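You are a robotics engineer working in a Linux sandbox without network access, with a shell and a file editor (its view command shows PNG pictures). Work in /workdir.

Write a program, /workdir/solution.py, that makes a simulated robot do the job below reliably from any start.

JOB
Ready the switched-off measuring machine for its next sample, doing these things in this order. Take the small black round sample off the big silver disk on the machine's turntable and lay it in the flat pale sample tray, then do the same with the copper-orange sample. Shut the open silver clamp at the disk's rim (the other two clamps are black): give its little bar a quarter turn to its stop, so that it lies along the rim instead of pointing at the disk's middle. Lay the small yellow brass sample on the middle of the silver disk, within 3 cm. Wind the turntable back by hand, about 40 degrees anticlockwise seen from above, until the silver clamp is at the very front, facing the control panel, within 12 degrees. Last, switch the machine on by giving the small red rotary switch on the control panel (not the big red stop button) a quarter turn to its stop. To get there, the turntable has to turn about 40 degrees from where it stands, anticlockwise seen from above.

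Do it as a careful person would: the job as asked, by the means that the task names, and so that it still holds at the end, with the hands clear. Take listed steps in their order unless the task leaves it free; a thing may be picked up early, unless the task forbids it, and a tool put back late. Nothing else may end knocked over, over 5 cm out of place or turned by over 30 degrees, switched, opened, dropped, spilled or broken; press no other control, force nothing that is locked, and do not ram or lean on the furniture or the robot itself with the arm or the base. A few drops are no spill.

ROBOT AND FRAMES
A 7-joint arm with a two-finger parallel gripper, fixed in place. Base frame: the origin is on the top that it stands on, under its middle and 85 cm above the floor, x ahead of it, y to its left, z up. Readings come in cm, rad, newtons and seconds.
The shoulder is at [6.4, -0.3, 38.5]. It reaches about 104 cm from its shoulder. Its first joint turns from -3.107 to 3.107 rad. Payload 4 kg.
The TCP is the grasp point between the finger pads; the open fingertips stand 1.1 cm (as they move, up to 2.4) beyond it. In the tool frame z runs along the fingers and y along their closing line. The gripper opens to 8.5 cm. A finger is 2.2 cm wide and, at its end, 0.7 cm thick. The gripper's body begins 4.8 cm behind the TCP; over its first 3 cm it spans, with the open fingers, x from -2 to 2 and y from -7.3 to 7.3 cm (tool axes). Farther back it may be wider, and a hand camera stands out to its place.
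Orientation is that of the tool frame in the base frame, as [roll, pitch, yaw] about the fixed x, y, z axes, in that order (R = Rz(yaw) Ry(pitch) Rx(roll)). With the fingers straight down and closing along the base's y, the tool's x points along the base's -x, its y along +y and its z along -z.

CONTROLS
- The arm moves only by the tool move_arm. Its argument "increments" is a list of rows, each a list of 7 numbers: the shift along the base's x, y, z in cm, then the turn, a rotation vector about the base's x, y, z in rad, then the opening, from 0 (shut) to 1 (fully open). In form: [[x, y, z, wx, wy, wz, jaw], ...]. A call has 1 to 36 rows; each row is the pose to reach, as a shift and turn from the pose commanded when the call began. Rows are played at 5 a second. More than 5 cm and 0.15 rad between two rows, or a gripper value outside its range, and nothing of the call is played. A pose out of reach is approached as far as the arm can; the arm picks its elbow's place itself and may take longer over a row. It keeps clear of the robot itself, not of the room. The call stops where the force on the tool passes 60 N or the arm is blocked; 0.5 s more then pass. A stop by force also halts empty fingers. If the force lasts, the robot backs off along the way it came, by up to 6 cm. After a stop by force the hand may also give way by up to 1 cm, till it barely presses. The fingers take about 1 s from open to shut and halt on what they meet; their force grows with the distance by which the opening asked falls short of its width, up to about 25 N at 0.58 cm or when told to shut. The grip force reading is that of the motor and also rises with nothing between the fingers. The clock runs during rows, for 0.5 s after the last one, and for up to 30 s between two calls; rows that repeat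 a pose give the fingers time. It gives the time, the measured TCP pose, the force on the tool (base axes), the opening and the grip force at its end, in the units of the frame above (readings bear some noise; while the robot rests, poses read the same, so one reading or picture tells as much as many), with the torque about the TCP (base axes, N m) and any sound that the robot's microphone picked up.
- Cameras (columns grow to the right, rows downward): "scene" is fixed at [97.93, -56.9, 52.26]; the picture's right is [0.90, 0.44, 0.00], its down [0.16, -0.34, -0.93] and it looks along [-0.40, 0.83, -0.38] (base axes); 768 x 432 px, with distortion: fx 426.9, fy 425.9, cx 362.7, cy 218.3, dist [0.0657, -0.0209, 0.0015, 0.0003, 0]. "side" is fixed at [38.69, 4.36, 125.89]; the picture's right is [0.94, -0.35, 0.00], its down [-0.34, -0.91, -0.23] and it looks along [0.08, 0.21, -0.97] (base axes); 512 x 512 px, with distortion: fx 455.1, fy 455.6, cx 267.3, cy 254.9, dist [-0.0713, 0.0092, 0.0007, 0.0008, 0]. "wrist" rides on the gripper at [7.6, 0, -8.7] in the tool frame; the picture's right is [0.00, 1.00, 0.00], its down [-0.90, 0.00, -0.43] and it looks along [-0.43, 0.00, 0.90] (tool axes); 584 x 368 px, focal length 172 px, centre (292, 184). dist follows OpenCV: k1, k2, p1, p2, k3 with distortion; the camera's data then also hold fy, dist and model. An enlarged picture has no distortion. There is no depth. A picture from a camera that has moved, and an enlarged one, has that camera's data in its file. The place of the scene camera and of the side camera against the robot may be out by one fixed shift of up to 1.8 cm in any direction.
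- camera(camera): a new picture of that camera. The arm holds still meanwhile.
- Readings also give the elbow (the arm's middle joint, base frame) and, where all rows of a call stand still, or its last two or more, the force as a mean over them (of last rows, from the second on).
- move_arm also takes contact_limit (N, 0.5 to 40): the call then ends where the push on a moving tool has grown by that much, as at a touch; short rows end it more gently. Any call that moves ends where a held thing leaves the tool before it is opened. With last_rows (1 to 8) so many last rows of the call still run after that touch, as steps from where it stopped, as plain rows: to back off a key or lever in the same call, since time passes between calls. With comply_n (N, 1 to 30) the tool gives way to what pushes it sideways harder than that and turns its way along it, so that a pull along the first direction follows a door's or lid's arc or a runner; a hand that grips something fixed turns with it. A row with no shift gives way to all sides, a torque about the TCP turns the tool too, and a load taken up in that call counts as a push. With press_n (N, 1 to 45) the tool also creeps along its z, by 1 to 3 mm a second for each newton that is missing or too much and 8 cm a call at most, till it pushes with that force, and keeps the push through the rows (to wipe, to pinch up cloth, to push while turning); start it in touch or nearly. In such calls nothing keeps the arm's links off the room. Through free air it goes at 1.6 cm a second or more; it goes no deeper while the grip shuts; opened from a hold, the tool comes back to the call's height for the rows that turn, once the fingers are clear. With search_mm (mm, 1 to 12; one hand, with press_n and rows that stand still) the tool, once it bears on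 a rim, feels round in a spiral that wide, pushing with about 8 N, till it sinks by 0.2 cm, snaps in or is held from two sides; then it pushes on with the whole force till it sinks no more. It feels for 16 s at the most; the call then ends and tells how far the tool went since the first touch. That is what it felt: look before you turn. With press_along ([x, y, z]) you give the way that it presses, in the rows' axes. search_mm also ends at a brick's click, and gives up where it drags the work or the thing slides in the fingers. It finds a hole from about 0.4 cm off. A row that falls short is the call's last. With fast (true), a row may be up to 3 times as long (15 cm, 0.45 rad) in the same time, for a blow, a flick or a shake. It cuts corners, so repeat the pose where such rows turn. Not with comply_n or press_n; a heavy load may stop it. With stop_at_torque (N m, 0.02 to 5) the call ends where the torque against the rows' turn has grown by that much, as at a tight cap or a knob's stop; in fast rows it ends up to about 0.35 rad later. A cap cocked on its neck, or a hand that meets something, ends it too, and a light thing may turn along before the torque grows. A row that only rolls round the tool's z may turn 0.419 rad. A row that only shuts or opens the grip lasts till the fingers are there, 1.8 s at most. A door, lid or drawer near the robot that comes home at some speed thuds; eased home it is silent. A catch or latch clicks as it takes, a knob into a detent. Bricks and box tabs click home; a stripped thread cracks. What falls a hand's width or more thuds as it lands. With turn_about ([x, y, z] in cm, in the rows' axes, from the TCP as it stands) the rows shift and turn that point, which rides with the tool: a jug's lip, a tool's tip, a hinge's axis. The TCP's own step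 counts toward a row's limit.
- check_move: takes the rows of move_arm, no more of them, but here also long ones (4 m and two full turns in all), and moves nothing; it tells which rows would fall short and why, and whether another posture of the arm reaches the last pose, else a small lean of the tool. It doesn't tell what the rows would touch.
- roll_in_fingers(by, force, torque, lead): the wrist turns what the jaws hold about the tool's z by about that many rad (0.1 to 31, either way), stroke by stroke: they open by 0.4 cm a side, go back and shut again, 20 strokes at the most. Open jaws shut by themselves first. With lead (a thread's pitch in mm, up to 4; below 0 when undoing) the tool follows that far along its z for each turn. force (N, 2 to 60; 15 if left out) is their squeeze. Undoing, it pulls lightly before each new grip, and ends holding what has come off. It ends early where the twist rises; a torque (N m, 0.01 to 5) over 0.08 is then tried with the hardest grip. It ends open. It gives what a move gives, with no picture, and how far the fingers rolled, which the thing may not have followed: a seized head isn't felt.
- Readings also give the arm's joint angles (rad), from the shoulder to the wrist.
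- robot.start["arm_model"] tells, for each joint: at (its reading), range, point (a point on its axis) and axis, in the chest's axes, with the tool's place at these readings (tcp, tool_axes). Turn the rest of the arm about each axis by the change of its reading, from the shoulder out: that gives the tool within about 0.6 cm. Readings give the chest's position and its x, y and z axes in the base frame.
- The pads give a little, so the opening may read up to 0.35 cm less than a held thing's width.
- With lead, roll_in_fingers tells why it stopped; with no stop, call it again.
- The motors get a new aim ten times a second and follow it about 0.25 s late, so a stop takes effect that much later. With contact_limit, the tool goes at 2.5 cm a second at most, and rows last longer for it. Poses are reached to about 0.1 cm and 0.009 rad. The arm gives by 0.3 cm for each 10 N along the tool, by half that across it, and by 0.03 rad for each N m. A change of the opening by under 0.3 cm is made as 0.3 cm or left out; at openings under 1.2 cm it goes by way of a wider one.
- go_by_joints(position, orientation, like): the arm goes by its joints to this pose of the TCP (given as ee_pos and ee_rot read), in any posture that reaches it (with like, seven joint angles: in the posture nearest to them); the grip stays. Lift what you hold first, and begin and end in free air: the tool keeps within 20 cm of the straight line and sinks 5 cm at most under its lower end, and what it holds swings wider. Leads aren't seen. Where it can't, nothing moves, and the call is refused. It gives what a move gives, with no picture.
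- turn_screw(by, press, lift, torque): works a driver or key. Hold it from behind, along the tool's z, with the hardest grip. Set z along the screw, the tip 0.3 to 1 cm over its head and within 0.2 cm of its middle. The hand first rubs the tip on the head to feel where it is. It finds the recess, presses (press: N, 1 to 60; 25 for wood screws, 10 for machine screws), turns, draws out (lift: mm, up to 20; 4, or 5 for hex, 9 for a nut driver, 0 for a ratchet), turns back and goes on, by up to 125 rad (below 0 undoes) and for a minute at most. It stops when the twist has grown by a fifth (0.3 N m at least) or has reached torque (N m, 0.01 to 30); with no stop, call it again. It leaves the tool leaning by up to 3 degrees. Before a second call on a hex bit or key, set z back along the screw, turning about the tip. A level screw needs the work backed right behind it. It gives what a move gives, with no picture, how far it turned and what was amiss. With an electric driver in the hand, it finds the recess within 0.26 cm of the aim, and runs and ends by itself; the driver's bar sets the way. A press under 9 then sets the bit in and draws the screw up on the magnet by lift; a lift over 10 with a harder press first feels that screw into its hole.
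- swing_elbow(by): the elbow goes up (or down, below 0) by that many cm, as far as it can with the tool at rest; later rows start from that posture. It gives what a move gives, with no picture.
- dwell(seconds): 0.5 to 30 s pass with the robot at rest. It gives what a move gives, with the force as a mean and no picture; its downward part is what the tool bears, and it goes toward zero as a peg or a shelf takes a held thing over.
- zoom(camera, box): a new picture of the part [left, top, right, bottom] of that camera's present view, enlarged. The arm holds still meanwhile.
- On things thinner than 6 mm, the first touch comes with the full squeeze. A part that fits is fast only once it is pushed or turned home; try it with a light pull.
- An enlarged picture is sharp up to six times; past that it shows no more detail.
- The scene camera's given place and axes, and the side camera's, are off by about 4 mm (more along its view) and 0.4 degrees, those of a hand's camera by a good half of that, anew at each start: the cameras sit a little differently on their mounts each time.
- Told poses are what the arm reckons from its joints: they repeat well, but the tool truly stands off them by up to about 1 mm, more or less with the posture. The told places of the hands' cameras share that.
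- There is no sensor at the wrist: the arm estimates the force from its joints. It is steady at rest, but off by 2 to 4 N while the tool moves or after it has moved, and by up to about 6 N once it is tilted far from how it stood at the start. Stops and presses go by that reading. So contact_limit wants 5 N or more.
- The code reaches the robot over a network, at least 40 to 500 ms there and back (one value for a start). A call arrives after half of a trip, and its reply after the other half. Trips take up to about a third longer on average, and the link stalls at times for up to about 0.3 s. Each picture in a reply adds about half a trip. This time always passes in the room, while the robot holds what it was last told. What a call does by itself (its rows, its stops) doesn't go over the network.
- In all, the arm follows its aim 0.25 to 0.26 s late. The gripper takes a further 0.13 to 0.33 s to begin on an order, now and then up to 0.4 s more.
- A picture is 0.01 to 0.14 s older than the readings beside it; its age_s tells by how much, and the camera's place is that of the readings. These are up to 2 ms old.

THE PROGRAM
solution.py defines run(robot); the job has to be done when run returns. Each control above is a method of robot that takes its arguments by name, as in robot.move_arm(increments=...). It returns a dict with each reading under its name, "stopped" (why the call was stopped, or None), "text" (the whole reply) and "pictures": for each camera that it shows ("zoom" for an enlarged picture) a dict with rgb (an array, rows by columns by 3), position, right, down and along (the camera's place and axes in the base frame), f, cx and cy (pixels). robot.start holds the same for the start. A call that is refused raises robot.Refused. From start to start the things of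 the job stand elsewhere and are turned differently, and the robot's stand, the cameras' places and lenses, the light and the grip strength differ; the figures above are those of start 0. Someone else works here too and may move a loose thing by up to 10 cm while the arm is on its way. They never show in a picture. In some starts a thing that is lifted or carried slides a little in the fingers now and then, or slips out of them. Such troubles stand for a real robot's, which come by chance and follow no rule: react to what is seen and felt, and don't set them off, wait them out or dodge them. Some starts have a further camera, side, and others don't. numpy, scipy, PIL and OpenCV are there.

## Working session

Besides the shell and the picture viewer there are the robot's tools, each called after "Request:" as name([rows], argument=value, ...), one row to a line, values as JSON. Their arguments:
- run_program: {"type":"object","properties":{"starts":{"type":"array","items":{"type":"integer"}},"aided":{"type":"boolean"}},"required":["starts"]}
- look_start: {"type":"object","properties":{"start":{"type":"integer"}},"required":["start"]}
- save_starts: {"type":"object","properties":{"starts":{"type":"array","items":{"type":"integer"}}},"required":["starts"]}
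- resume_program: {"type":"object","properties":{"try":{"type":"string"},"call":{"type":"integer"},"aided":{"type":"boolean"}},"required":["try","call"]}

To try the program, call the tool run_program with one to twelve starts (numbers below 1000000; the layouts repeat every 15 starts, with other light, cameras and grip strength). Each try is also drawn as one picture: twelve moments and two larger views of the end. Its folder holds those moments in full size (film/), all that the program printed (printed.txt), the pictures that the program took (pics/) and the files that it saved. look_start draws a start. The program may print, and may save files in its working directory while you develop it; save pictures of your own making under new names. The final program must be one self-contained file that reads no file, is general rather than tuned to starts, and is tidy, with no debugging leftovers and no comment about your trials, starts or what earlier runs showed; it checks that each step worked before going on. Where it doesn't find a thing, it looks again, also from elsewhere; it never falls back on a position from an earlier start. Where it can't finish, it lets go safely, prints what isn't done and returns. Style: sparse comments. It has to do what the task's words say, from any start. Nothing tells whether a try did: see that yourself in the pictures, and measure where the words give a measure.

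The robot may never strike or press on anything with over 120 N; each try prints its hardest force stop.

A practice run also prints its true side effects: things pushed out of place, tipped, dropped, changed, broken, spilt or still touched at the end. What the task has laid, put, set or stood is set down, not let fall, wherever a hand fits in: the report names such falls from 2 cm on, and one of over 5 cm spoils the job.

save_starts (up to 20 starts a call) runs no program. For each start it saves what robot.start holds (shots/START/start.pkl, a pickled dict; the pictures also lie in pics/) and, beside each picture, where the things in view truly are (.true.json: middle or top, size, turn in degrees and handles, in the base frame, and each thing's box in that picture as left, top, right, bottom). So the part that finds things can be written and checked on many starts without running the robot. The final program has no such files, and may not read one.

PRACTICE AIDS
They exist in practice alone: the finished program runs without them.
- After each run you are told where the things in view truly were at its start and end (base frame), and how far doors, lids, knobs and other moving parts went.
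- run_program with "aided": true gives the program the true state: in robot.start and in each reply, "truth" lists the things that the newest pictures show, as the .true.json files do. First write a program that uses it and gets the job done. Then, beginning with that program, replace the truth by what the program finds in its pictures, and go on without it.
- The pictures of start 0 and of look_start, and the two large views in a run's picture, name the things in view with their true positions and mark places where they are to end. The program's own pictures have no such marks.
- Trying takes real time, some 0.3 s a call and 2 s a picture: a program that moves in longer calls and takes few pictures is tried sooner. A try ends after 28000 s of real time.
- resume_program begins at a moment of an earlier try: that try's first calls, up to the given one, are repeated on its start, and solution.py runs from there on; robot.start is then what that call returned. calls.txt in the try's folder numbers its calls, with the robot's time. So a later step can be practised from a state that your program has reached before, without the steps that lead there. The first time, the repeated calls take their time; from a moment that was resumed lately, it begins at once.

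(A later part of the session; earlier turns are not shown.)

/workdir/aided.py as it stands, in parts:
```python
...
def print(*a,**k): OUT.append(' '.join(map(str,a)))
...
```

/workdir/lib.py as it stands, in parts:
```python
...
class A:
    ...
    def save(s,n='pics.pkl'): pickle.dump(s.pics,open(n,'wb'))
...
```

Request:
run_program(starts=[400,401,402,403,404,405,406,407,408,409,410,411])

```text
start 400: the program ran to its end; ended at 358 s after 161 calls; force stops 0; side effects: none; picture: runs/040_start400/film.png
truly, at the start (base frame, cm): graphite sample middle [36.8, 60.0, 15.5], turned 0.0 degrees; sample tray middle [76.5, 19.7, 0.5], turned 90.0 degrees; copper sample middle [30.2, 53.6, 15.3], turned -54.0 degrees; front disk clamp middle [25.9, 48.1, 15.2], turned to 90.0 degrees (shut 0.0, open 90.0); brass sample middle [64.5, -4.2, 0.6], turned 57.0 degrees; middle of the circular disk top [36.8, 60.0, 14.8], turned -40.0 degrees; turntable middle [36.8, 60.0, 11.2], turned to -40.0 degrees (shut 0.0, open 360.0); mains switch middle [14.5, 25.7, 4.0], turned to 0.0 degrees (shut 0.0, open 90.0); emergency stop middle [57.8, 24.7, 5.5], slid to -0.0 (shut 0.0, open 0.6); measure key middle [53.5, 16.8, 3.5], slid to -0.0 (shut 0.0, open 0.2); zero key middle [48.5, 16.8, 3.5], slid to -0.0 (shut 0.0, open 0.2); scan key middle [58.5, 16.8, 3.5], slid to -0.0 (shut 0.0, open 0.2); home key middle [43.5, 16.8, 3.5], slid to -0.0 (shut 0.0, open 0.2); jog right key middle [37.2, 17.2, 3.5], slid to -0.0 (shut 0.0, open 0.2); jog down key middle [33.6, 15.4, 3.5], slid to -0.0 (shut 0.0, open 0.2); jog up key middle [33.6, 19.3, 3.5], slid to -0.0 (shut 0.0, open 0.2)
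truly, at the end (base frame, cm): graphite sample middle [76.4, 23.7, 1.0], turned -64.0 degrees; sample tray middle [76.5, 19.7, 0.5], turned 90.0 degrees; copper sample middle [74.7, 18.9, 0.8], turned -116.0 degrees; front disk clamp middle [36.7, 43.8, 15.2], turned to 0.0 degrees (shut 0.0, open 90.0); brass sample middle [36.8, 60.1, 15.4], turned 147.0 degrees; middle of the circular disk top [36.9, 60.0, 14.8], turned 2.0 degrees; turntable middle [36.9, 60.0, 11.2], turned to 1.7 degrees (shut 0.0, open 360.0); mains switch middle [14.5, 25.7, 4.0], turned to 90.0 degrees (shut 0.0, open 90.0); jog right key middle [37.2, 17.2, 3.5], slid to -0.0 (shut 0.0, open 0.2); jog down key middle [33.6, 15.4, 3.5], slid to -0.0 (shut 0.0, open 0.2); jog up key middle [33.6, 19.3, 3.5], slid to -0.0 (shut 0.0, open 0.2); jog left key middle [30.0, 17.2, 3.5], slid to -0.0 (shut 0.0, open 0.2); home key middle [43.5, 16.8, 3.5], slid to -0.0 (shut 0.0, open 0.2); zero key middle [48.5, 16.8, 3.5], slid to -0.0 (shut 0.0, open 0.2); speed dial middle [23.8, 18.7, 4.0], turned to 60.0 degrees (shut 0.0, open 120.0); measure key middle [53.5, 16.8, 3.5], slid to -0.0 (shut 0.0, open 0.2)
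truly, parts that move: front disk clamp turns from 0 (shut) to 90 (open) degrees: 90 at the start, -0 to 90 on the way, 0 at the end; turntable turns from 0 (shut) to 360 (open) degrees: -40 at the start, -40 to 1.7 on the way, 1.7 at the end; mains switch turns from 0 (shut) to 90 (open) degrees: 0 at the start, 0 to 90 on the way, 90 at the end; emergency stop slides from 0 (shut) to 6 (open) mm: -0 at the start, -0 to -0 on the way, -0 at the end; measure key slides from 0 (shut) to 2 (open) mm: -0 at the start, -0 to -0 on the way, -0 at the end; zero key slides from 0 (shut) to 2 (open) mm: -0 at the start, -0 to -0 on the way, -0 at the end; scan key slides from 0 (shut) to 2 (open) mm: -0 at the start, -0 to -0 on the way, -0 at the end; home key slides from 0 (shut) to 2 (open) mm: -0 at the start, -0 to -0 on the way, -0 at the end

start 401: the program ran to its end; ended at 391 s after 185 calls; force stops 0; side effects: none; picture: runs/040_start401/film.png
truly, at the start (base frame, cm): graphite sample middle [36.8, 60.0, 15.5], turned 0.0 degrees; sample tray middle [75.9, 9.7, 0.5], turned 97.0 degrees; copper sample middle [25.6, 57.6, 15.3], turned -50.0 degrees; front disk clamp middle [25.9, 48.1, 15.2], turned to 90.0 degrees (shut 0.0, open 90.0); brass sample middle [55.1, 10.7, 0.6], turned -49.0 degrees; middle of the circular disk top [36.8, 60.0, 14.8], turned -40.0 degrees; turntable middle [36.8, 60.0, 11.2], turned to -40.0 degrees (shut 0.0, open 360.0); mains switch middle [14.5, 25.7, 4.0], turned to 0.0 degrees (shut 0.0, open 90.0); home key middle [43.5, 16.8, 3.5], slid to -0.0 (shut 0.0, open 0.2); zero key middle [48.5, 16.8, 3.5], slid to -0.0 (shut 0.0, open 0.2); jog right key middle [37.2, 17.2, 3.5], slid to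 -0.0 (shut 0.0, open 0.2); measure key middle [53.5, 16.8, 3.5], slid to -0.0 (shut 0.0, open 0.2); jog down key middle [33.6, 15.4, 3.5], slid to -0.0 (shut 0.0, open 0.2); jog up key middle [33.6, 19.3, 3.5], slid to -0.0 (shut 0.0, open 0.2); scan key middle [58.5, 16.8, 3.5], slid to -0.0 (shut 0.0, open 0.2); emergency stop middle [57.8, 24.7, 5.5], slid to -0.0 (shut 0.0, open 0.6)
truly, at the end (base frame, cm): graphite sample middle [74.4, 12.6, 1.0], turned -75.0 degrees; sample tray middle [75.9, 9.7, 0.5], turned 97.0 degrees; copper sample middle [78.0, 15.0, 0.8], turned -149.0 degrees; front disk clamp middle [36.8, 43.8, 15.2], turned to 0.0 degrees (shut 0.0, open 90.0); brass sample middle [37.1, 60.1, 15.4], turned 42.0 degrees; middle of the circular disk top [36.9, 60.0, 14.8], turned 2.0 degrees; turntable middle [36.9, 60.0, 11.2], turned to 2.0 degrees (shut 0.0, open 360.0); mains switch middle [14.5, 25.7, 4.0], turned to 90.0 degrees (shut 0.0, open 90.0); jog right key middle [37.2, 17.2, 3.5], slid to -0.0 (shut 0.0, open 0.2); jog down key middle [33.6, 15.4, 3.5], slid to -0.0 (shut 0.0, open 0.2); jog up key middle [33.6, 19.3, 3.5], slid to -0.0 (shut 0.0, open 0.2); home key middle [43.5, 16.8, 3.5], slid to -0.0 (shut 0.0, open 0.2); jog left key middle [30.0, 17.2, 3.5], slid to -0.0 (shut 0.0, open 0.2); zero key middle [48.5, 16.8, 3.5], slid to -0.0 (shut 0.0, open 0.2); speed dial middle [23.8, 18.7, 4.0], turned to 60.0 degrees (shut 0.0, open 120.0); measure key middle [53.5, 16.8, 3.5], slid to -0.0 (shut 0.0, open 0.2)
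truly, parts that move: front disk clamp turns from 0 (shut) to 90 (open) degrees: 90 at the start, -0 to 90 on the way, 0 at the end; turntable turns from 0 (shut) to 360 (open) degrees: -40 at the start, -40 to 2 on the way, 2 at the end; mains switch turns from 0 (shut) to 90 (open) degrees: 0 at the start, 0 to 90 on the way, 90 at the end; home key slides from 0 (shut) to 2 (open) mm: -0 at the start, -0 to -0 on the way, -0 at the end; zero key slides from 0 (shut) to 2 (open) mm: -0 at the start, -0 to -0 on the way, -0 at the end; jog right key slides from 0 (shut) to 2 (open) mm: -0 at the start, -0 to -0 on the way, -0 at the end; measure key slides from 0 (shut) to 2 (open) mm: -0 at the start, -0 to -0 on the way, -0 at the end; jog down key slides from 0 (shut) to 2 (open) mm: -0 at the start, -0 to -0 on the way, -0 at the end

start 402: the program ran to its end; ended at 415 s after 165 calls; force stops 0; side effects: none; picture: runs/040_start402/film.png
truly, at the start (base frame, cm): graphite sample middle [36.8, 60.0, 15.5], turned 0.0 degrees; sample tray middle [85.4, -1.0, 0.5], turned 96.0 degrees; copper sample middle [28.9, 65.6, 15.3], turned 176.0 degrees; front disk clamp middle [25.9, 48.1, 15.2], turned to 90.0 degrees (shut 0.0, open 90.0); brass sample middle [47.8, -7.9, 0.6], turned -43.0 degrees; middle of the circular disk top [36.8, 60.0, 14.8], turned -40.0 degrees; turntable middle [36.8, 60.0, 11.2], turned to -40.0 degrees (shut 0.0, open 360.0); mains switch middle [14.5, 25.7, 4.0], turned to 0.0 degrees (shut 0.0, open 90.0); arm head middle [17.0, 65.3, 44.2], slid to 0.0 (shut 0.0, open 7.2); black trigger lead middle [20.5, 63.0, 59.9]; grey probe lead middle [19.9, 64.1, 63.9]; grey shutter lead middle [19.8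, 65.4, 63.2]; black sensor lead middle [45.0, 58.0, 38.5]; black filter lead middle [45.6, 59.2, 39.1]; arm carriage middle [6.0, 75.3, 49.8], slid to 0.0 (shut 0.0, open 13.8); second belt pulley middle [14.4, 49.8, 11.3], turned to 358.1 degrees (shut 0.0, open 360.0)
truly, at the end (base frame, cm): graphite sample middle [84.5, 1.1, 1.0], turned -125.0 degrees; sample tray middle [85.4, -1.0, 0.5], turned 96.0 degrees; copper sample middle [88.7, 4.7, 0.8], turned 77.0 degrees; front disk clamp middle [37.0, 43.8, 15.2], turned to 0.0 degrees (shut 0.0, open 90.0); brass sample middle [37.0, 60.4, 15.4], turned -179.0 degrees; middle of the circular disk top [36.9, 60.0, 14.8], turned 3.0 degrees; turntable middle [36.9, 60.0, 11.2], turned to 2.6 degrees (shut 0.0, open 360.0); mains switch middle [14.5, 25.7, 4.0], turned to 90.0 degrees (shut 0.0, open 90.0); jog right key middle [37.2, 17.2, 3.5], slid to -0.0 (shut 0.0, open 0.2); jog down key middle [33.6, 15.4, 3.5], slid to -0.0 (shut 0.0, open 0.2); jog up key middle [33.6, 19.3, 3.5], slid to -0.0 (shut 0.0, open 0.2); home key middle [43.5, 16.8, 3.5], slid to -0.0 (shut 0.0, open 0.2); jog left key middle [30.0, 17.2, 3.5], slid to -0.0 (shut 0.0, open 0.2); zero key middle [48.5, 16.8, 3.5], slid to -0.0 (shut 0.0, open 0.2); speed dial middle [23.8, 18.7, 4.0], turned to 60.0 degrees (shut 0.0, open 120.0); measure key middle [53.5, 16.8, 3.5], slid to -0.0 (shut 0.0, open 0.2)
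truly, parts that move: front disk clamp turns from 0 (shut) to 90 (open) degrees: 90 at the start, -0.1 to 90 on the way, 0 at the end; turntable turns from 0 (shut) to 360 (open) degrees: -40 at the start, -40 to 2.6 on the way, 2.6 at the end; mains switch turns from 0 (shut) to 90 (open) degrees: 0 at the start, 0 to 90 on the way, 90 at the end; arm head slides from 0 (shut) to 72 (open) mm: 0 at the start, 0 to 0 on the way, 0 at the end; arm carriage slides from 0 (shut) to 138 (open) mm: 0 at the start, 0 to 0 on the way, 0 at the end; second belt pulley turns from 0 (shut) to 360 (open) degrees: 358.1 at the start, -23.4 to 358.2 on the way, -23.4 at the end; jog right key slides from 0 (shut) to 2 (open) mm: -0 at the start, -0 to -0 on the way, -0 at the end; jog down key slides from 0 (shut) to 2 (open) mm: -0 at the start, -0 to -0 on the way, -0 at the end

start 403: the program ran to its end; ended at 329 s after 144 calls; force stops 0; side effects: none; picture: runs/040_start403/film.png
truly, at the start (base frame, cm): graphite sample middle [60.0, -36.8, 15.5], turned -90.0 degrees; sample tray middle [8.5, -88.9, 0.5], turned 119.0 degrees; copper sample middle [68.0, -34.9, 15.3], turned -65.0 degrees; front disk clamp middle [48.1, -25.9, 15.2], turned to 90.0 degrees (shut 0.0, open 90.0); brass sample middle [3.0, -44.2, 0.6], turned -139.0 degrees; middle of the circular disk top [60.0, -36.8, 14.8], turned -130.0 degrees; turntable middle [60.0, -36.8, 11.2], turned to -40.0 degrees (shut 0.0, open 360.0); mains switch middle [25.7, -14.5, 4.0], turned to 0.0 degrees (shut 0.0, open 90.0); arm head middle [65.3, -17.0, 44.2], slid to 0.0 (shut 0.0, open 7.2); black trigger lead middle [63.0, -20.5, 59.9]; grey probe lead middle [64.1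, -19.9, 63.9]; grey shutter lead middle [65.3, -19.8, 63.2]; blue air hose middle [49.7, 6.4, 19.7]; red air hose middle [51.9, 7.3, 20.0]; arm carriage middle [75.3, -6.0, 49.8], slid to 0.0 (shut 0.0, open 13.8); second belt pulley middle [49.8, -14.4, 11.3], turned to 358.1 degrees (shut 0.0, open 360.0)
truly, at the end (base frame, cm): graphite sample middle [7.2, -86.4, 1.0], turned 174.0 degrees; sample tray middle [8.5, -88.9, 0.5], turned 119.0 degrees; copper sample middle [3.4, -84.0, 0.8], turned -147.0 degrees; front disk clamp middle [43.8, -36.3, 15.2], turned to 0.0 degrees (shut 0.0, open 90.0); brass sample middle [60.3, -36.8, 15.4], turned 51.0 degrees; middle of the circular disk top [60.0, -36.9, 14.8], turned -90.0 degrees; turntable middle [60.0, -36.9, 11.2], turned to 0.4 degrees (shut 0.0, open 360.0); mains switch middle [25.7, -14.5, 4.0], turned to 90.0 degrees (shut 0.0, open 90.0); jog right key middle [17.2, -37.2, 3.5], slid to -0.0 (shut 0.0, open 0.2); jog down key middle [15.4, -33.6, 3.5], slid to -0.0 (shut 0.0, open 0.2); jog up key middle [19.3, -33.6, 3.5], slid to -0.0 (shut 0.0, open 0.2); home key middle [16.8, -43.5, 3.5], slid to -0.0 (shut 0.0, open 0.2); jog left key middle [17.2, -30.0, 3.5], slid to -0.0 (shut 0.0, open 0.2); zero key middle [16.8, -48.5, 3.5], slid to -0.0 (shut 0.0, open 0.2); speed dial middle [18.7, -23.8, 4.0], turned to 60.0 degrees (shut 0.0, open 120.0); measure key middle [16.8, -53.5, 3.5], slid to -0.0 (shut 0.0, open 0.2)
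truly, parts that move: front disk clamp turns from 0 (shut) to 90 (open) degrees: 90 at the start, -0 to 90 on the way, 0 at the end; turntable turns from 0 (shut) to 360 (open) degrees: -40 at the start, -40 to 0.4 on the way, 0.4 at the end; mains switch turns from 0 (shut) to 90 (open) degrees: 0 at the start, 0 to 90 on the way, 90 at the end; arm head slides from 0 (shut) to 72 (open) mm: 0 at the start, 0 to 0 on the way, 0 at the end; arm carriage slides from 0 (shut) to 138 (open) mm: 0 at the start, 0 to 0 on the way, 0 at the end; second belt pulley turns from 0 (shut) to 360 (open) degrees: 358.1 at the start, -3.8 to 358.5 on the way, -3.8 at the end; jog right key slides from 0 (shut) to 2 (open) mm: -0 at the start, -0 to -0 on the way, -0 at the end; jog down key slides from 0 (shut) to 2 (open) mm: -0 at the start, -0 to -0 on the way, -0 at the end

start 404: the program ran to its end; ended at 371 s after 160 calls; force stops 0; side effects: none; picture: runs/040_start404/film.png
truly, at the start (base frame, cm): graphite sample middle [72.0, 12.9, 15.5], turned -45.0 degrees; sample tray middle [72.7, -43.2, 0.5], turned -45.0 degrees; copper sample middle [65.6, 19.4, 15.3], turned -157.0 degrees; front disk clamp middle [55.8, 12.2, 15.2], turned to 90.0 degrees (shut 0.0, open 90.0); brass sample middle [55.0, -64.5, 0.6], turned 178.0 degrees; middle of the circular disk top [72.0, 12.9, 14.8], turned -85.0 degrees; turntable middle [72.0, 12.9, 11.2], turned to -40.0 degrees (shut 0.0, open 360.0); mains switch middle [32.0, 4.4, 4.0], turned to 0.0 degrees (shut 0.0, open 90.0); arm head middle [61.7, 30.6, 44.2], slid to 0.0 (shut 0.0, open 7.2); black trigger lead middle [62.5, 26.5, 59.9]; blue air hose middle [34.1, 36.2, 19.7];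 red air hose middle [35.0, 38.3, 20.0]; grey probe lead middle [62.9, 27.7, 63.9]; grey shutter lead middle [63.7, 28.7, 63.2]; arm carriage middle [61.0, 45.5, 49.8], slid to 0.0 (shut 0.0, open 13.8); white probe cable middle [38.2, 41.7, 17.6]
truly, at the end (base frame, cm): graphite sample middle [75.1, -45.4, 1.0], turned 111.0 degrees; sample tray middle [72.7, -43.2, 0.5], turned -45.0 degrees; copper sample middle [80.5, -46.0, 0.8], turned 98.0 degrees; front disk clamp middle [60.3, 1.6, 15.2], turned to 0.0 degrees (shut 0.0, open 90.0); brass sample middle [72.1, 12.8, 15.4], turned -49.0 degrees; middle of the circular disk top [72.1, 12.8, 14.8], turned -44.0 degrees; turntable middle [72.1, 12.8, 11.2], turned to 1.0 degrees (shut 0.0, open 360.0); mains switch middle [32.0, 4.4, 4.0], turned to 90.0 degrees (shut 0.0, open 90.0); jog right key middle [42.0, -17.7, 3.5], slid to -0.0 (shut 0.0, open 0.2); jog down key middle [38.2, -16.4, 3.5], slid to -0.0 (shut 0.0, open 0.2); jog up key middle [40.9, -13.6, 3.5], slid to -0.0 (shut 0.0, open 0.2); home key middle [46.2, -22.4, 3.5], slid to -0.0 (shut 0.0, open 0.2); jog left key middle [36.9, -12.6, 3.5], slid to -0.0 (shut 0.0, open 0.2); zero key middle [49.7, -25.9, 3.5], slid to -0.0 (shut 0.0, open 0.2); speed dial middle [33.6, -7.1, 4.0], turned to 60.0 degrees (shut 0.0, open 120.0); measure key middle [53.3, -29.5, 3.5], slid to -0.0 (shut 0.0, open 0.2)
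truly, parts that move: front disk clamp turns from 0 (shut) to 90 (open) degrees: 90 at the start, -0 to 90 on the way, 0 at the end; turntable turns from 0 (shut) to 360 (open) degrees: -40 at the start, -40 to 1 on the way, 1 at the end; mains switch turns from 0 (shut) to 90 (open) degrees: 0 at the start, 0 to 90 on the way, 90 at the end; arm head slides from 0 (shut) to 72 (open) mm: 0 at the start, 0 to 0 on the way, 0 at the end; arm carriage slides from 0 (shut) to 138 (open) mm: 0 at the start, 0 to 0 on the way, 0 at the end; jog right key slides from 0 (shut) to 2 (open) mm: -0 at the start, -0 to -0 on the way, -0 at the end; jog down key slides from 0 (shut) to 2 (open) mm: -0 at the start, -0 to -0 on the way, -0 at the end; jog up key slides from 0 (shut) to 2 (open) mm: -0 at the start, -0 to -0 on the way, -0 at the end

start 405: the program ran to its end; ended at 339 s after 147 calls; force stops 0; side effects: none; picture: runs/040_start405/film.png
truly, at the start (base frame, cm): graphite sample middle [41.8, 60.0, 15.5], turned 0.0 degrees; sample tray middle [77.8, 8.1, 0.5], turned 94.0 degrees; copper sample middle [37.3, 48.7, 15.3], turned 80.0 degrees; front disk clamp middle [30.9, 48.1, 15.2], turned to 90.0 degrees (shut 0.0, open 90.0); brass sample middle [93.5, 0.8, 0.6], turned -24.0 degrees; middle of the circular disk top [41.8, 60.0, 14.8], turned -40.0 degrees; turntable middle [41.8, 60.0, 11.2], turned to -40.0 degrees (shut 0.0, open 360.0); mains switch middle [19.5, 25.7, 4.0], turned to 0.0 degrees (shut 0.0, open 90.0); black sensor lead middle [50.0, 58.0, 38.5]; black filter lead middle [50.6, 59.2, 39.1]; home key middle [48.5, 16.8, 3.5], slid to -0.0 (shut 0.0, open 0.2); jog right key middle [42.2, 17.2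, 3.5], slid to -0.0 (shut 0.0, open 0.2); jog up key middle [38.6, 19.3, 3.5], slid to -0.0 (shut 0.0, open 0.2); zero key middle [53.5, 16.8, 3.5], slid to -0.0 (shut 0.0, open 0.2); emergency stop middle [62.8, 24.7, 5.5], slid to -0.0 (shut 0.0, open 0.6); jog down key middle [38.6, 15.4, 3.5], slid to -0.0 (shut 0.0, open 0.2)
truly, at the end (base frame, cm): graphite sample middle [77.8, 12.2, 1.0], turned -71.0 degrees; sample tray middle [77.8, 8.1, 0.5], turned 94.0 degrees; copper sample middle [75.3, 8.0, 0.8], turned -10.0 degrees; front disk clamp middle [41.8, 43.8, 15.2], turned to 0.0 degrees (shut 0.0, open 90.0); brass sample middle [42.0, 60.0, 15.4], turned 107.0 degrees; middle of the circular disk top [41.9, 60.0, 14.8], turned 2.0 degrees; turntable middle [41.9, 60.0, 11.2], turned to 1.9 degrees (shut 0.0, open 360.0); mains switch middle [19.5, 25.7, 4.0], turned to 90.0 degrees (shut 0.0, open 90.0); jog right key middle [42.2, 17.2, 3.5], slid to -0.0 (shut 0.0, open 0.2); jog down key middle [38.6, 15.4, 3.5], slid to -0.0 (shut 0.0, open 0.2); jog up key middle [38.6, 19.3, 3.5], slid to -0.0 (shut 0.0, open 0.2); home key middle [48.5, 16.8, 3.5], slid to -0.0 (shut 0.0, open 0.2); jog left key middle [35.0, 17.2, 3.5], slid to -0.0 (shut 0.0, open 0.2); zero key middle [53.5, 16.8, 3.5], slid to -0.0 (shut 0.0, open 0.2); speed dial middle [28.8, 18.7, 4.0], turned to 60.0 degrees (shut 0.0, open 120.0); measure key middle [58.5, 16.8, 3.5], slid to -0.0 (shut 0.0, open 0.2)
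truly, parts that move: front disk clamp turns from 0 (shut) to 90 (open) degrees: 90 at the start, -0 to 90 on the way, 0 at the end; turntable turns from 0 (shut) to 360 (open) degrees: -40 at the start, -40 to 1.9 on the way, 1.9 at the end; mains switch turns from 0 (shut) to 90 (open) degrees: 0 at the start, 0 to 90 on the way, 90 at the end; home key slides from 0 (shut) to 2 (open) mm: -0 at the start, -0 to -0 on the way, -0 at the end; jog right key slides from 0 (shut) to 2 (open) mm: -0 at the start, -0 to -0 on the way, -0 at the end; jog up key slides from 0 (shut) to 2 (open) mm: -0 at the start, -0 to -0 on the way, -0 at the end; zero key slides from 0 (shut) to 2 (open) mm: -0 at the start, -0 to -0 on the way, -0 at the end; emergency stop slides from 0 (shut) to 6 (open) mm: -0 at the start, -0 to -0 on the way, -0 at the end

start 406: the program ran to its end; ended at 314 s after 148 calls; force stops 0; side effects: none; picture: runs/040_start406/film.png
truly, at the start (base frame, cm): graphite sample middle [41.8, 60.0, 15.5], turned 0.0 degrees; sample tray middle [86.1, 5.8, 0.5], turned -117.0 degrees; copper sample middle [32.7, 65.1, 15.3], turned -95.0 degrees; front disk clamp middle [30.9, 48.1, 15.2], turned to 90.0 degrees (shut 0.0, open 90.0); brass sample middle [65.5, -10.1, 0.6], turned 30.0 degrees; middle of the circular disk top [41.8, 60.0, 14.8], turned -40.0 degrees; turntable middle [41.8, 60.0, 11.2], turned to -40.0 degrees (shut 0.0, open 360.0); mains switch middle [19.5, 25.7, 4.0], turned to 0.0 degrees (shut 0.0, open 90.0); black sensor lead middle [50.0, 58.0, 38.5]; black filter lead middle [50.6, 59.2, 39.1]; arm head middle [22.0, 65.3, 44.2], slid to 0.0 (shut 0.0, open 7.2); black trigger lead middle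 [25.5, 63.0, 59.9]; sensor drum middle [56.0, 59.7, 29.1], turned to 0.0 degrees (shut 0.0, open 10.0); grey probe lead middle [24.9, 64.1, 63.9]; grey shutter lead middle [24.8, 65.4, 63.2]; second belt pulley middle [19.4, 49.8, 11.3], turned to 358.1 degrees (shut 0.0, open 360.0)
truly, at the end (base frame, cm): graphite sample middle [86.9, 2.0, 1.0], turned -88.0 degrees; sample tray middle [86.1, 5.8, 0.5], turned -117.0 degrees; copper sample middle [82.3, 2.2, 0.8], turned 163.0 degrees; front disk clamp middle [41.8, 43.8, 15.2], turned to 0.0 degrees (shut 0.0, open 90.0); brass sample middle [42.1, 60.0, 15.4], turned 151.0 degrees; middle of the circular disk top [41.9, 60.0, 14.8], turned 2.0 degrees; turntable middle [41.9, 60.0, 11.2], turned to 2.1 degrees (shut 0.0, open 360.0); mains switch middle [19.5, 25.7, 4.0], turned to 90.0 degrees (shut 0.0, open 90.0); jog right key middle [42.2, 17.2, 3.5], slid to -0.0 (shut 0.0, open 0.2); jog down key middle [38.6, 15.4, 3.5], slid to -0.0 (shut 0.0, open 0.2); jog up key middle [38.6, 19.3, 3.5], slid to -0.0 (shut 0.0, open 0.2); home key middle [48.5, 16.8, 3.5], slid to -0.0 (shut 0.0, open 0.2); jog left key middle [35.0, 17.2, 3.5], slid to -0.0 (shut 0.0, open 0.2); zero key middle [53.5, 16.8, 3.5], slid to -0.0 (shut 0.0, open 0.2); speed dial middle [28.8, 18.7, 4.0], turned to 60.0 degrees (shut 0.0, open 120.0); measure key middle [58.5, 16.8, 3.5], slid to -0.0 (shut 0.0, open 0.2)
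truly, parts that move: front disk clamp turns from 0 (shut) to 90 (open) degrees: 90 at the start, -0 to 90 on the way, 0 at the end; turntable turns from 0 (shut) to 360 (open) degrees: -40 at the start, -40 to 2.1 on the way, 2.1 at the end; mains switch turns from 0 (shut) to 90 (open) degrees: 0 at the start, 0 to 90 on the way, 90 at the end; arm head slides from 0 (shut) to 72 (open) mm: 0 at the start, 0 to 0 on the way, 0 at the end; sensor drum turns from 0 (shut) to 10 (open) degrees: 0 at the start, 0 to 0 on the way, 0 at the end; second belt pulley turns from 0 (shut) to 360 (open) degrees: 358.1 at the start, -18.7 to 358.1 on the way, -18.7 at the end; jog right key slides from 0 (shut) to 2 (open) mm: -0 at the start, -0 to -0 on the way, -0 at the end; jog down key slides from 0 (shut) to 2 (open) mm: -0 at the start, -0 to -0 on the way, -0 at the end

start 407: the program ran to its end; ended at 321 s after 158 calls; force stops 0; side effects: none; picture: runs/040_start407/film.png
truly, at the start (base frame, cm): graphite sample middle [41.8, 60.0, 15.5], turned 0.0 degrees; sample tray middle [81.7, 10.0, 0.5], turned -102.0 degrees; copper sample middle [40.6, 71.3, 15.3], turned 52.0 degrees; front disk clamp middle [30.9, 48.1, 15.2], turned to 90.0 degrees (shut 0.0, open 90.0); brass sample middle [52.3, -3.8, 0.6], turned 98.0 degrees; middle of the circular disk top [41.8, 60.0, 14.8], turned -40.0 degrees; turntable middle [41.8, 60.0, 11.2], turned to -40.0 degrees (shut 0.0, open 360.0); mains switch middle [19.5, 25.7, 4.0], turned to 0.0 degrees (shut 0.0, open 90.0)
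truly, at the end (base frame, cm): graphite sample middle [82.1, 6.9, 1.0], turned -64.0 degrees; sample tray middle [81.7, 10.0, 0.5], turned -102.0 degrees; copper sample middle [77.7, 5.7, 0.8], turned -35.0 degrees; front disk clamp middle [41.7, 43.8, 15.2], turned to 0.0 degrees (shut 0.0, open 90.0); brass sample middle [42.0, 60.2, 15.4], turned -175.0 degrees; middle of the circular disk top [41.9, 60.0, 14.8], turned 2.0 degrees; turntable middle [41.9, 60.0, 11.2], turned to 1.8 degrees (shut 0.0, open 360.0); mains switch middle [19.5, 25.7, 4.0], turned to 90.0 degrees (shut 0.0, open 90.0); jog right key middle [42.2, 17.2, 3.5], slid to -0.0 (shut 0.0, open 0.2); jog down key middle [38.6, 15.4, 3.5], slid to -0.0 (shut 0.0, open 0.2); jog up key middle [38.6, 19.3, 3.5], slid to -0.0 (shut 0.0, open 0.2); home key middle [48.5, 16.8, 3.5], slid to -0.0 (shut 0.0, open 0.2); jog left key middle [35.0, 17.2, 3.5], slid to -0.0 (shut 0.0, open 0.2); zero key middle [53.5, 16.8, 3.5], slid to -0.0 (shut 0.0, open 0.2); speed dial middle [28.8, 18.7, 4.0], turned to 60.0 degrees (shut 0.0, open 120.0); measure key middle [58.5, 16.8, 3.5], slid to -0.0 (shut 0.0, open 0.2)
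truly, parts that move: front disk clamp turns from 0 (shut) to 90 (open) degrees: 90 at the start, -0 to 90 on the way, 0 at the end; turntable turns from 0 (shut) to 360 (open) degrees: -40 at the start, -40 to 1.8 on the way, 1.8 at the end; mains switch turns from 0 (shut) to 90 (open) degrees: 0 at the start, 0 to 90 on the way, 90 at the end; jog right key slides from 0 (shut) to 2 (open) mm: -0 at the start, -0 to -0 on the way, -0 at the end; jog down key slides from 0 (shut) to 2 (open) mm: -0 at the start, -0 to -0 on the way, -0 at the end; jog up key slides from 0 (shut) to 2 (open) mm: -0 at the start, -0 to -0 on the way, -0 at the end; home key slides from 0 (shut) to 2 (open) mm: -0 at the start, -0 to -0 on the way, -0 at the end; jog left key slides from 0 (shut) to 2 (open) mm: -0 at the start, -0 to -0 on the way, -0 at the end

start 408: the program ran to its end; ended at 348 s after 156 calls; force stops 0; side effects: none; picture: runs/040_start408/film.png
truly, at the start (base frame, cm): graphite sample middle [41.8, 60.0, 15.5], turned 0.0 degrees; sample tray middle [80.4, 20.3, 0.5], turned -113.0 degrees; copper sample middle [36.6, 68.2, 15.3], turned 100.0 degrees; front disk clamp middle [30.9, 48.1, 15.2], turned to 90.0 degrees (shut 0.0, open 90.0); brass sample middle [67.3, -4.0, 0.6], turned 161.0 degrees; middle of the circular disk top [41.8, 60.0, 14.8], turned -40.0 degrees; turntable middle [41.8, 60.0, 11.2], turned to -40.0 degrees (shut 0.0, open 360.0); mains switch middle [19.5, 25.7, 4.0], turned to 0.0 degrees (shut 0.0, open 90.0); jog right key middle [42.2, 17.2, 3.5], slid to -0.0 (shut 0.0, open 0.2); jog down key middle [38.6, 15.4, 3.5], slid to -0.0 (shut 0.0, open 0.2); home key middle [48.5, 16.8, 3.5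], slid to -0.0 (shut 0.0, open 0.2); jog up key middle [38.6, 19.3, 3.5], slid to -0.0 (shut 0.0, open 0.2); jog left key middle [35.0, 17.2, 3.5], slid to -0.0 (shut 0.0, open 0.2); zero key middle [53.5, 16.8, 3.5], slid to -0.0 (shut 0.0, open 0.2); black sensor lead middle [50.0, 58.0, 38.5]; speed dial middle [28.8, 18.7, 4.0], turned to 60.0 degrees (shut 0.0, open 120.0)
truly, at the end (base frame, cm): graphite sample middle [80.4, 17.3, 1.0], turned -56.0 degrees; sample tray middle [80.4, 20.3, 0.5], turned -113.0 degrees; copper sample middle [76.0, 14.9, 0.8], turned 66.0 degrees; front disk clamp middle [41.6, 43.8, 15.2], turned to 0.0 degrees (shut 0.0, open 90.0); brass sample middle [41.8, 59.8, 15.4], turned -72.0 degrees; middle of the circular disk top [41.9, 60.0, 14.8], turned 1.0 degrees; turntable middle [41.9, 60.0, 11.2], turned to 1.5 degrees (shut 0.0, open 360.0); mains switch middle [19.5, 25.7, 4.0], turned to 90.0 degrees (shut 0.0, open 90.0); jog right key middle [42.2, 17.2, 3.5], slid to -0.0 (shut 0.0, open 0.2); jog down key middle [38.6, 15.4, 3.5], slid to -0.0 (shut 0.0, open 0.2); jog up key middle [38.6, 19.3, 3.5], slid to -0.0 (shut 0.0, open 0.2); home key middle [48.5, 16.8, 3.5], slid to -0.0 (shut 0.0, open 0.2); jog left key middle [35.0, 17.2, 3.5], slid to -0.0 (shut 0.0, open 0.2); zero key middle [53.5, 16.8, 3.5], slid to -0.0 (shut 0.0, open 0.2); speed dial middle [28.8, 18.7, 4.0], turned to 60.0 degrees (shut 0.0, open 120.0); measure key middle [58.5, 16.8, 3.5], slid to -0.0 (shut 0.0, open 0.2)
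truly, parts that move: front disk clamp turns from 0 (shut) to 90 (open) degrees: 90 at the start, -0 to 90 on the way, 0 at the end; turntable turns from 0 (shut) to 360 (open) degrees: -40 at the start, -40 to 1.5 on the way, 1.5 at the end; mains switch turns from 0 (shut) to 90 (open) degrees: 0 at the start, 0 to 90 on the way, 90 at the end; jog right key slides from 0 (shut) to 2 (open) mm: -0 at the start, -0 to -0 on the way, -0 at the end; jog down key slides from 0 (shut) to 2 (open) mm: -0 at the start, -0 to -0 on the way, -0 at the end; home key slides from 0 (shut) to 2 (open) mm: -0 at the start, -0 to -0 on the way, -0 at the end; jog up key slides from 0 (shut) to 2 (open) mm: -0 at the start, -0 to -0 on the way, -0 at the end; jog left key slides from 0 (shut) to 2 (open) mm: -0 at the start, -0 to -0 on the way, -0 at the end

start 409: the program ran to its end; ended at 309 s after 144 calls; force stops 0; side effects: none; picture: runs/040_start409/film.png
truly, at the start (base frame, cm): graphite sample middle [41.8, 60.0, 15.5], turned 0.0 degrees; sample tray middle [91.4, 8.1, 0.5], turned -145.0 degrees; copper sample middle [53.4, 56.1, 15.3], turned 171.0 degrees; front disk clamp middle [30.9, 48.1, 15.2], turned to 90.0 degrees (shut 0.0, open 90.0); brass sample middle [62.2, 1.6, 0.6], turned 136.0 degrees; middle of the circular disk top [41.8, 60.0, 14.8], turned -40.0 degrees; turntable middle [41.8, 60.0, 11.2], turned to -40.0 degrees (shut 0.0, open 360.0); mains switch middle [19.5, 25.7, 4.0], turned to 0.0 degrees (shut 0.0, open 90.0); black sensor lead middle [50.0, 58.0, 38.5]; black filter lead middle [50.6, 59.2, 39.1]; black trigger lead middle [25.5, 63.0, 59.9]; arm head middle [22.0, 65.3, 44.2], slid to 0.0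 (shut 0.0, open 7.2); grey probe lead middle [24.9, 64.1, 63.9]; grey shutter lead middle [24.8, 65.4, 63.2]; sensor drum middle [56.0, 59.7, 29.1], turned to 0.0 degrees (shut 0.0, open 10.0); second belt pulley middle [19.4, 49.8, 11.3], turned to 358.1 degrees (shut 0.0, open 360.0)
truly, at the end (base frame, cm): graphite sample middle [89.8, 5.3, 1.0], turned -86.0 degrees; sample tray middle [91.4, 8.1, 0.5], turned -145.0 degrees; copper sample middle [85.4, 4.7, 0.8], turned 125.0 degrees; front disk clamp middle [41.8, 43.8, 15.2], turned to 0.0 degrees (shut 0.0, open 90.0); brass sample middle [42.2, 60.2, 15.4], turned -125.0 degrees; middle of the circular disk top [41.9, 60.0, 14.8], turned 2.0 degrees; turntable middle [41.9, 60.0, 11.2], turned to 2.2 degrees (shut 0.0, open 360.0); mains switch middle [19.5, 25.7, 4.0], turned to 90.0 degrees (shut 0.0, open 90.0); jog right key middle [42.2, 17.2, 3.5], slid to -0.0 (shut 0.0, open 0.2); jog down key middle [38.6, 15.4, 3.5], slid to -0.0 (shut 0.0, open 0.2); jog up key middle [38.6, 19.3, 3.5], slid to -0.0 (shut 0.0, open 0.2); home key middle [48.5, 16.8, 3.5], slid to -0.0 (shut 0.0, open 0.2); jog left key middle [35.0, 17.2, 3.5], slid to -0.0 (shut 0.0, open 0.2); zero key middle [53.5, 16.8, 3.5], slid to -0.0 (shut 0.0, open 0.2); speed dial middle [28.8, 18.7, 4.0], turned to 60.0 degrees (shut 0.0, open 120.0); measure key middle [58.5, 16.8, 3.5], slid to -0.0 (shut 0.0, open 0.2)
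truly, parts that move: front disk clamp turns from 0 (shut) to 90 (open) degrees: 90 at the start, -0 to 90 on the way, 0 at the end; turntable turns from 0 (shut) to 360 (open) degrees: -40 at the start, -40 to 2.2 on the way, 2.2 at the end; mains switch turns from 0 (shut) to 90 (open) degrees: 0 at the start, 0 to 90 on the way, 90 at the end; arm head slides from 0 (shut) to 72 (open) mm: 0 at the start, 0 to 0 on the way, 0 at the end; sensor drum turns from 0 (shut) to 10 (open) degrees: 0 at the start, 0 to 0 on the way, 0 at the end; second belt pulley turns from 0 (shut) to 360 (open) degrees: 358.1 at the start, -19.4 to 358.1 on the way, -19.4 at the end; jog right key slides from 0 (shut) to 2 (open) mm: -0 at the start, -0 to -0 on the way, -0 at the end; jog down key slides from 0 (shut) to 2 (open) mm: -0 at the start, -0 to -0 on the way, -0 at the end

start 410: the program ran to its end; ended at 354 s after 146 calls; force stops 0; side effects: none; picture: runs/040_start410/film.png
truly, at the start (base frame, cm): graphite sample middle [41.8, 60.0, 15.5], turned 0.0 degrees; sample tray middle [96.1, 6.0, 0.5], turned 16.0 degrees; copper sample middle [43.2, 48.8, 15.3], turned -146.0 degrees; front disk clamp middle [30.9, 48.1, 15.2], turned to 90.0 degrees (shut 0.0, open 90.0); brass sample middle [58.8, 2.6, 0.6], turned 150.0 degrees; middle of the circular disk top [41.8, 60.0, 14.8], turned -40.0 degrees; turntable middle [41.8, 60.0, 11.2], turned to -40.0 degrees (shut 0.0, open 360.0); mains switch middle [19.5, 25.7, 4.0], turned to 0.0 degrees (shut 0.0, open 90.0); arm head middle [22.0, 65.3, 44.2], slid to 0.0 (shut 0.0, open 7.2); black trigger lead middle [25.5, 63.0, 59.9]; grey probe lead middle [24.9, 64.1, 63.9];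 grey shutter lead middle [24.8, 65.4, 63.2]; blue air hose middle [-1.4, 49.7, 19.7]; red air hose middle [-2.3, 51.9, 20.0]; second belt pulley middle [19.4, 49.8, 11.3], turned to 358.1 degrees (shut 0.0, open 360.0); arm carriage middle [11.0, 75.3, 49.8], slid to 0.0 (shut 0.0, open 13.8)
truly, at the end (base frame, cm): graphite sample middle [98.0, 7.4, 1.0], turned -75.0 degrees; sample tray middle [96.1, 6.0, 0.5], turned 16.0 degrees; copper sample middle [103.0, 8.7, 0.8], turned 127.0 degrees; front disk clamp middle [41.9, 43.8, 15.2], turned to 0.0 degrees (shut 0.0, open 90.0); brass sample middle [42.5, 60.2, 15.4], turned -122.0 degrees; middle of the circular disk top [41.9, 60.0, 14.8], turned 2.0 degrees; turntable middle [41.9, 60.0, 11.2], turned to 2.4 degrees (shut 0.0, open 360.0); mains switch middle [19.5, 25.7, 4.0], turned to 90.0 degrees (shut 0.0, open 90.0); jog right key middle [42.2, 17.2, 3.5], slid to -0.0 (shut 0.0, open 0.2); jog down key middle [38.6, 15.4, 3.5], slid to -0.0 (shut 0.0, open 0.2); jog up key middle [38.6, 19.3, 3.5], slid to -0.0 (shut 0.0, open 0.2); home key middle [48.5, 16.8, 3.5], slid to -0.0 (shut 0.0, open 0.2); jog left key middle [35.0, 17.2, 3.5], slid to -0.0 (shut 0.0, open 0.2); zero key middle [53.5, 16.8, 3.5], slid to -0.0 (shut 0.0, open 0.2); speed dial middle [28.8, 18.7, 4.0], turned to 60.0 degrees (shut 0.0, open 120.0); measure key middle [58.5, 16.8, 3.5], slid to -0.0 (shut 0.0, open 0.2)
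truly, parts that move: front disk clamp turns from 0 (shut) to 90 (open) degrees: 90 at the start, -0.1 to 90 on the way, 0 at the end; turntable turns from 0 (shut) to 360 (open) degrees: -40 at the start, -40 to 2.4 on the way, 2.4 at the end; mains switch turns from 0 (shut) to 90 (open) degrees: 0 at the start, 0 to 90 on the way, 90 at the end; arm head slides from 0 (shut) to 72 (open) mm: 0 at the start, 0 to 0 on the way, 0 at the end; second belt pulley turns from 0 (shut) to 360 (open) degrees: 358.1 at the start, -21.3 to 358.1 on the way, -21.3 at the end; arm carriage slides from 0 (shut) to 138 (open) mm: 0 at the start, 0 to 0 on the way, 0 at the end; jog right key slides from 0 (shut) to 2 (open) mm: -0 at the start, -0 to -0 on the way, -0 at the end; jog down key slides from 0 (shut) to 2 (open) mm: -0 at the start, -0 to -0 on the way, -0 at the end

start 411: the program ran to its end; ended at 347 s after 148 calls; force stops 0; side effects: none; picture: runs/040_start411/film.png
truly, at the start (base frame, cm): graphite sample middle [36.8, 60.0, 15.5], turned 0.0 degrees; sample tray middle [89.3, 3.2, 0.5], turned 123.0 degrees; copper sample middle [33.3, 48.9, 15.3], turned -25.0 degrees; front disk clamp middle [25.9, 48.1, 15.2], turned to 90.0 degrees (shut 0.0, open 90.0); brass sample middle [52.7, 0.6, 0.6], turned -82.0 degrees; middle of the circular disk top [36.8, 60.0, 14.8], turned -40.0 degrees; turntable middle [36.8, 60.0, 11.2], turned to -40.0 degrees (shut 0.0, open 360.0); mains switch middle [14.5, 25.7, 4.0], turned to 0.0 degrees (shut 0.0, open 90.0); black trigger lead middle [20.5, 63.0, 59.9]; black sensor lead middle [45.0, 58.0, 38.5]; black filter lead middle [45.6, 59.2, 39.1]; arm head middle [17.0,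 65.3, 44.2], slid to 0.0 (shut 0.0, open 7.2); grey probe lead middle [19.9, 64.1, 63.9]; grey shutter lead middle [19.8, 65.4, 63.2]
truly, at the end (base frame, cm): graphite sample middle [88.2, 3.8, 1.0], turned -88.0 degrees; sample tray middle [89.3, 3.2, 0.5], turned 123.0 degrees; copper sample middle [85.1, 8.1, 0.8], turned -159.0 degrees; front disk clamp middle [36.8, 43.8, 15.2], turned to 0.0 degrees (shut 0.0, open 90.0); brass sample middle [36.6, 60.1, 15.4], turned 2.0 degrees; middle of the circular disk top [36.9, 60.0, 14.8], turned 2.0 degrees; turntable middle [36.9, 60.0, 11.2], turned to 1.9 degrees (shut 0.0, open 360.0); mains switch middle [14.5, 25.7, 4.0], turned to 90.0 degrees (shut 0.0, open 90.0); jog right key middle [37.2, 17.2, 3.5], slid to -0.0 (shut 0.0, open 0.2); jog down key middle [33.6, 15.4, 3.5], slid to -0.0 (shut 0.0, open 0.2); jog up key middle [33.6, 19.3, 3.5], slid to -0.0 (shut 0.0, open 0.2); jog left key middle [30.0, 17.2, 3.5], slid to -0.0 (shut 0.0, open 0.2); home key middle [43.5, 16.8, 3.5], slid to -0.0 (shut 0.0, open 0.2); zero key middle [48.5, 16.8, 3.5], slid to -0.0 (shut 0.0, open 0.2); speed dial middle [23.8, 18.7, 4.0], turned to 60.0 degrees (shut 0.0, open 120.0); measure key middle [53.5, 16.8, 3.5], slid to -0.0 (shut 0.0, open 0.2)
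truly, parts that move: front disk clamp turns from 0 (shut) to 90 (open) degrees: 90 at the start, -0 to 90 on the way, 0 at the end; turntable turns from 0 (shut) to 360 (open) degrees: -40 at the start, -40 to 1.9 on the way, 1.9 at the end; mains switch turns from 0 (shut) to 90 (open) degrees: 0 at the start, 0 to 90 on the way, 90 at the end; arm head slides from 0 (shut) to 72 (open) mm: 0 at the start, 0 to 0 on the way, 0 at the end; jog right key slides from 0 (shut) to 2 (open) mm: -0 at the start, -0 to -0 on the way, -0 at the end; jog down key slides from 0 (shut) to 2 (open) mm: -0 at the start, -0 to -0 on the way, -0 at the end; jog up key slides from 0 (shut) to 2 (open) mm: -0 at the start, -0 to -0 on the way, -0 at the end; home key slides from 0 (shut) to 2 (open) mm: -0 at the start, -0 to -0 on the way, -0 at the end
```

```bash
cd /workdir; for d in runs/040_start4*; do echo $d $(ls $d/pics/*.png | wc -l) $(wc -c < $d/printed.txt); done; cat sheet2.py; python3 - <<'E'
import numpy as np
R={400:((76.5,19.7,90),(76.4,23.7),(74.7,18.9),(36.8,60.1),(36.9,60)),401:((75.9,9.7,97),(74.4,12.6),(78,15),(37.1,60.1),(36.9,60)),402:((85.4,-1,96),(84.5,1.1),(88.7,4.7),(37,60.4),(36.9,60)),403:((8.5,-88.9,119),(7.2,-86.4),(3.4,-84),(60.3,-36.8),(60,-36.9)),404:((72.7,-43.2,-45),(75.1,-45.4),(80.5,-46),(72.1,12.8),(72.1,12.8)),405:((77.8,8.1,94),(77.8,12.2),(75.3,8),(42,60),(41.9,60)),406:((86.1,5.8,-117),(86.9,2),(82.3,2.2),(42.1,60),(41.9,60)),407:((81.7,10,-102),(82.1,6.9),(77.7,5.7),(42,60.2),(41.9,60)),408:((80.4,20.3,-113),(80.4,17.3),(76,14.9),(41.8,59.8),(41.9,60)),409:((91.4,8.1,-145),(89.8,5.3),(85.4,4.7),(42.2,60.2),(41.9,60)),410:((96.1,6,16),(98,7.4),(103,8.7),(42.5,60.2),(41.9,60)),411:((89.3,3.2,123),(88.2,3.8),(85.1,8.1),(36.6,60.1),(36.9,60))}
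for n,(t,a,b,c,m) in R.items():
    f=lambda p:(complex(*p)-complex(*t[:2]))*np.exp(-1j*np.radians(t[2]))
    print(n,np.round(f(a),1),np.round(f(b),1),round(abs(complex(*c)-complex(*m)),1))
E
```

```text
runs/040_start400 39 0
runs/040_start401 45 0
runs/040_start402 42 0
runs/040_start403 37 0
runs/040_start404 40 0
runs/040_start405 36 0
runs/040_start406 37 0
runs/040_start407 40 0
runs/040_start408 39 0
runs/040_start409 36 0
runs/040_start410 36 0
runs/040_start411 36 0
import sys,glob,os
from PIL import Image, ImageDraw
for d in sys.argv[1:]:
    fs=sorted(glob.glob(f'runs/{d}/pics/*.png'))
    fs=[f for f in fs if 'zoom' in f][7:-6]
    W,H=250,180
    cols=6; rows=-(-len(fs)//cols)
    S=Image.new('RGB',(W*cols,H*rows))
    for i,f in enumerate(fs):
        im=Image.open(f).convert('RGB'); im.thumbnail((W-2,H-2))
        S.paste(im,(i%cols*W,i//cols*H))
        ImageDraw.Draw(S).text((i%cols*W+3,i//cols*H+3),os.path.basename(f)[:3],fill=(255,255,0))
    S.save(f'/tmp/sheet_{d}.png')
400 (4+0.1j) (-0.8+1.8j) 0.1
401 (3.1+1.1j) (5-2.7j) 0.2
402 (2.2+0.7j) (5.3-3.9j) 0.4
403 (2.8-0.1j) (6.8+2.1j) 0.3
404 (3.3+0.1j) (7.5+3.5j) 0.0
405 (4.1-0.3j) (0.1+2.5j) 0.1
406 (3+2.4j) (4.9-1.8j) 0.2
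407 (2.9+1j) (5-3j) 0.2
408 (2.8+1.2j) (6.7-1.9j) 0.2
409 (2.9+1.4j) (6.9-0.7j) 0.4
410 (2.2+0.8j) (7.4+0.7j) 0.6
411 (1.1+0.6j) (6.4+0.9j) 0.3
```

```bash
cd /workdir; python3 sheet2.py 040_start400 040_start401 040_start402 040_start404 040_start407 040_start408; ls /tmp/sheet_040*
```

```text
/tmp/sheet_040_start400.png
/tmp/sheet_040_start401.png
/tmp/sheet_040_start402.png
/tmp/sheet_040_start404.png
/tmp/sheet_040_start407.png
/tmp/sheet_040_start408.png
```

View /tmp/sheet_040_start401.png

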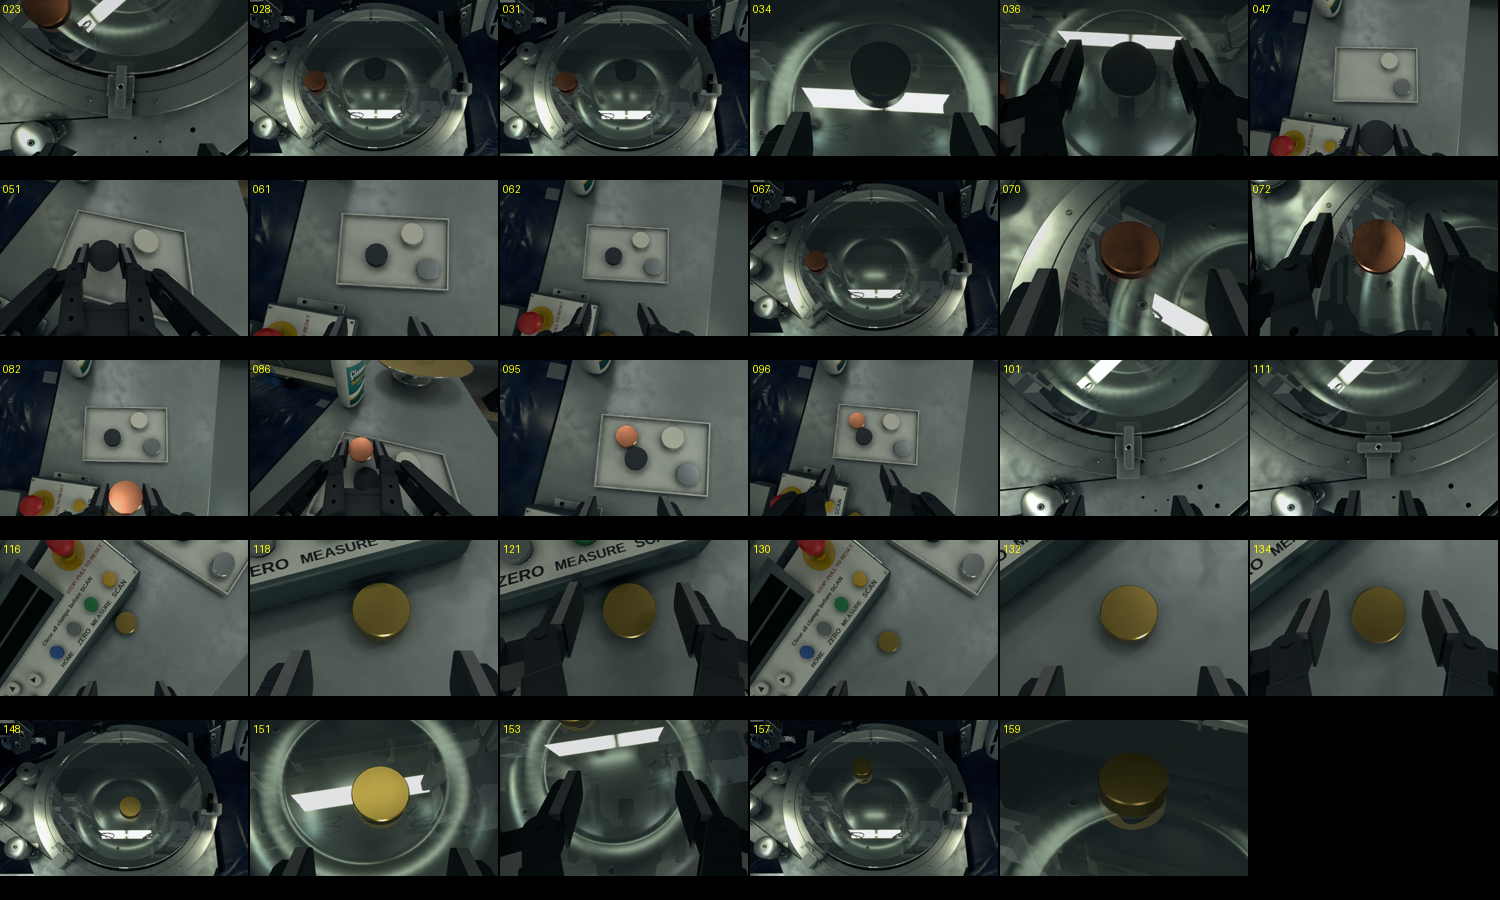

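```bash
cd /workdir; python3 - <<'E'
from PIL import Image
for out,ds in (('a',(400,402)),('b',(404,407)),('c',(408,))):
    ims=[Image.open(f'/tmp/sheet_040_start{d}.png') for d in ds]
    S=Image.new('RGB',(1500,sum(i.height for i in ims)+20),(255,255,255)); y=0
    for i in ims: S.paste(i,(0,y)); y+=i.height+20
    S.save(f'/tmp/two_{out}.png')
E
```

```text
(no output)
```

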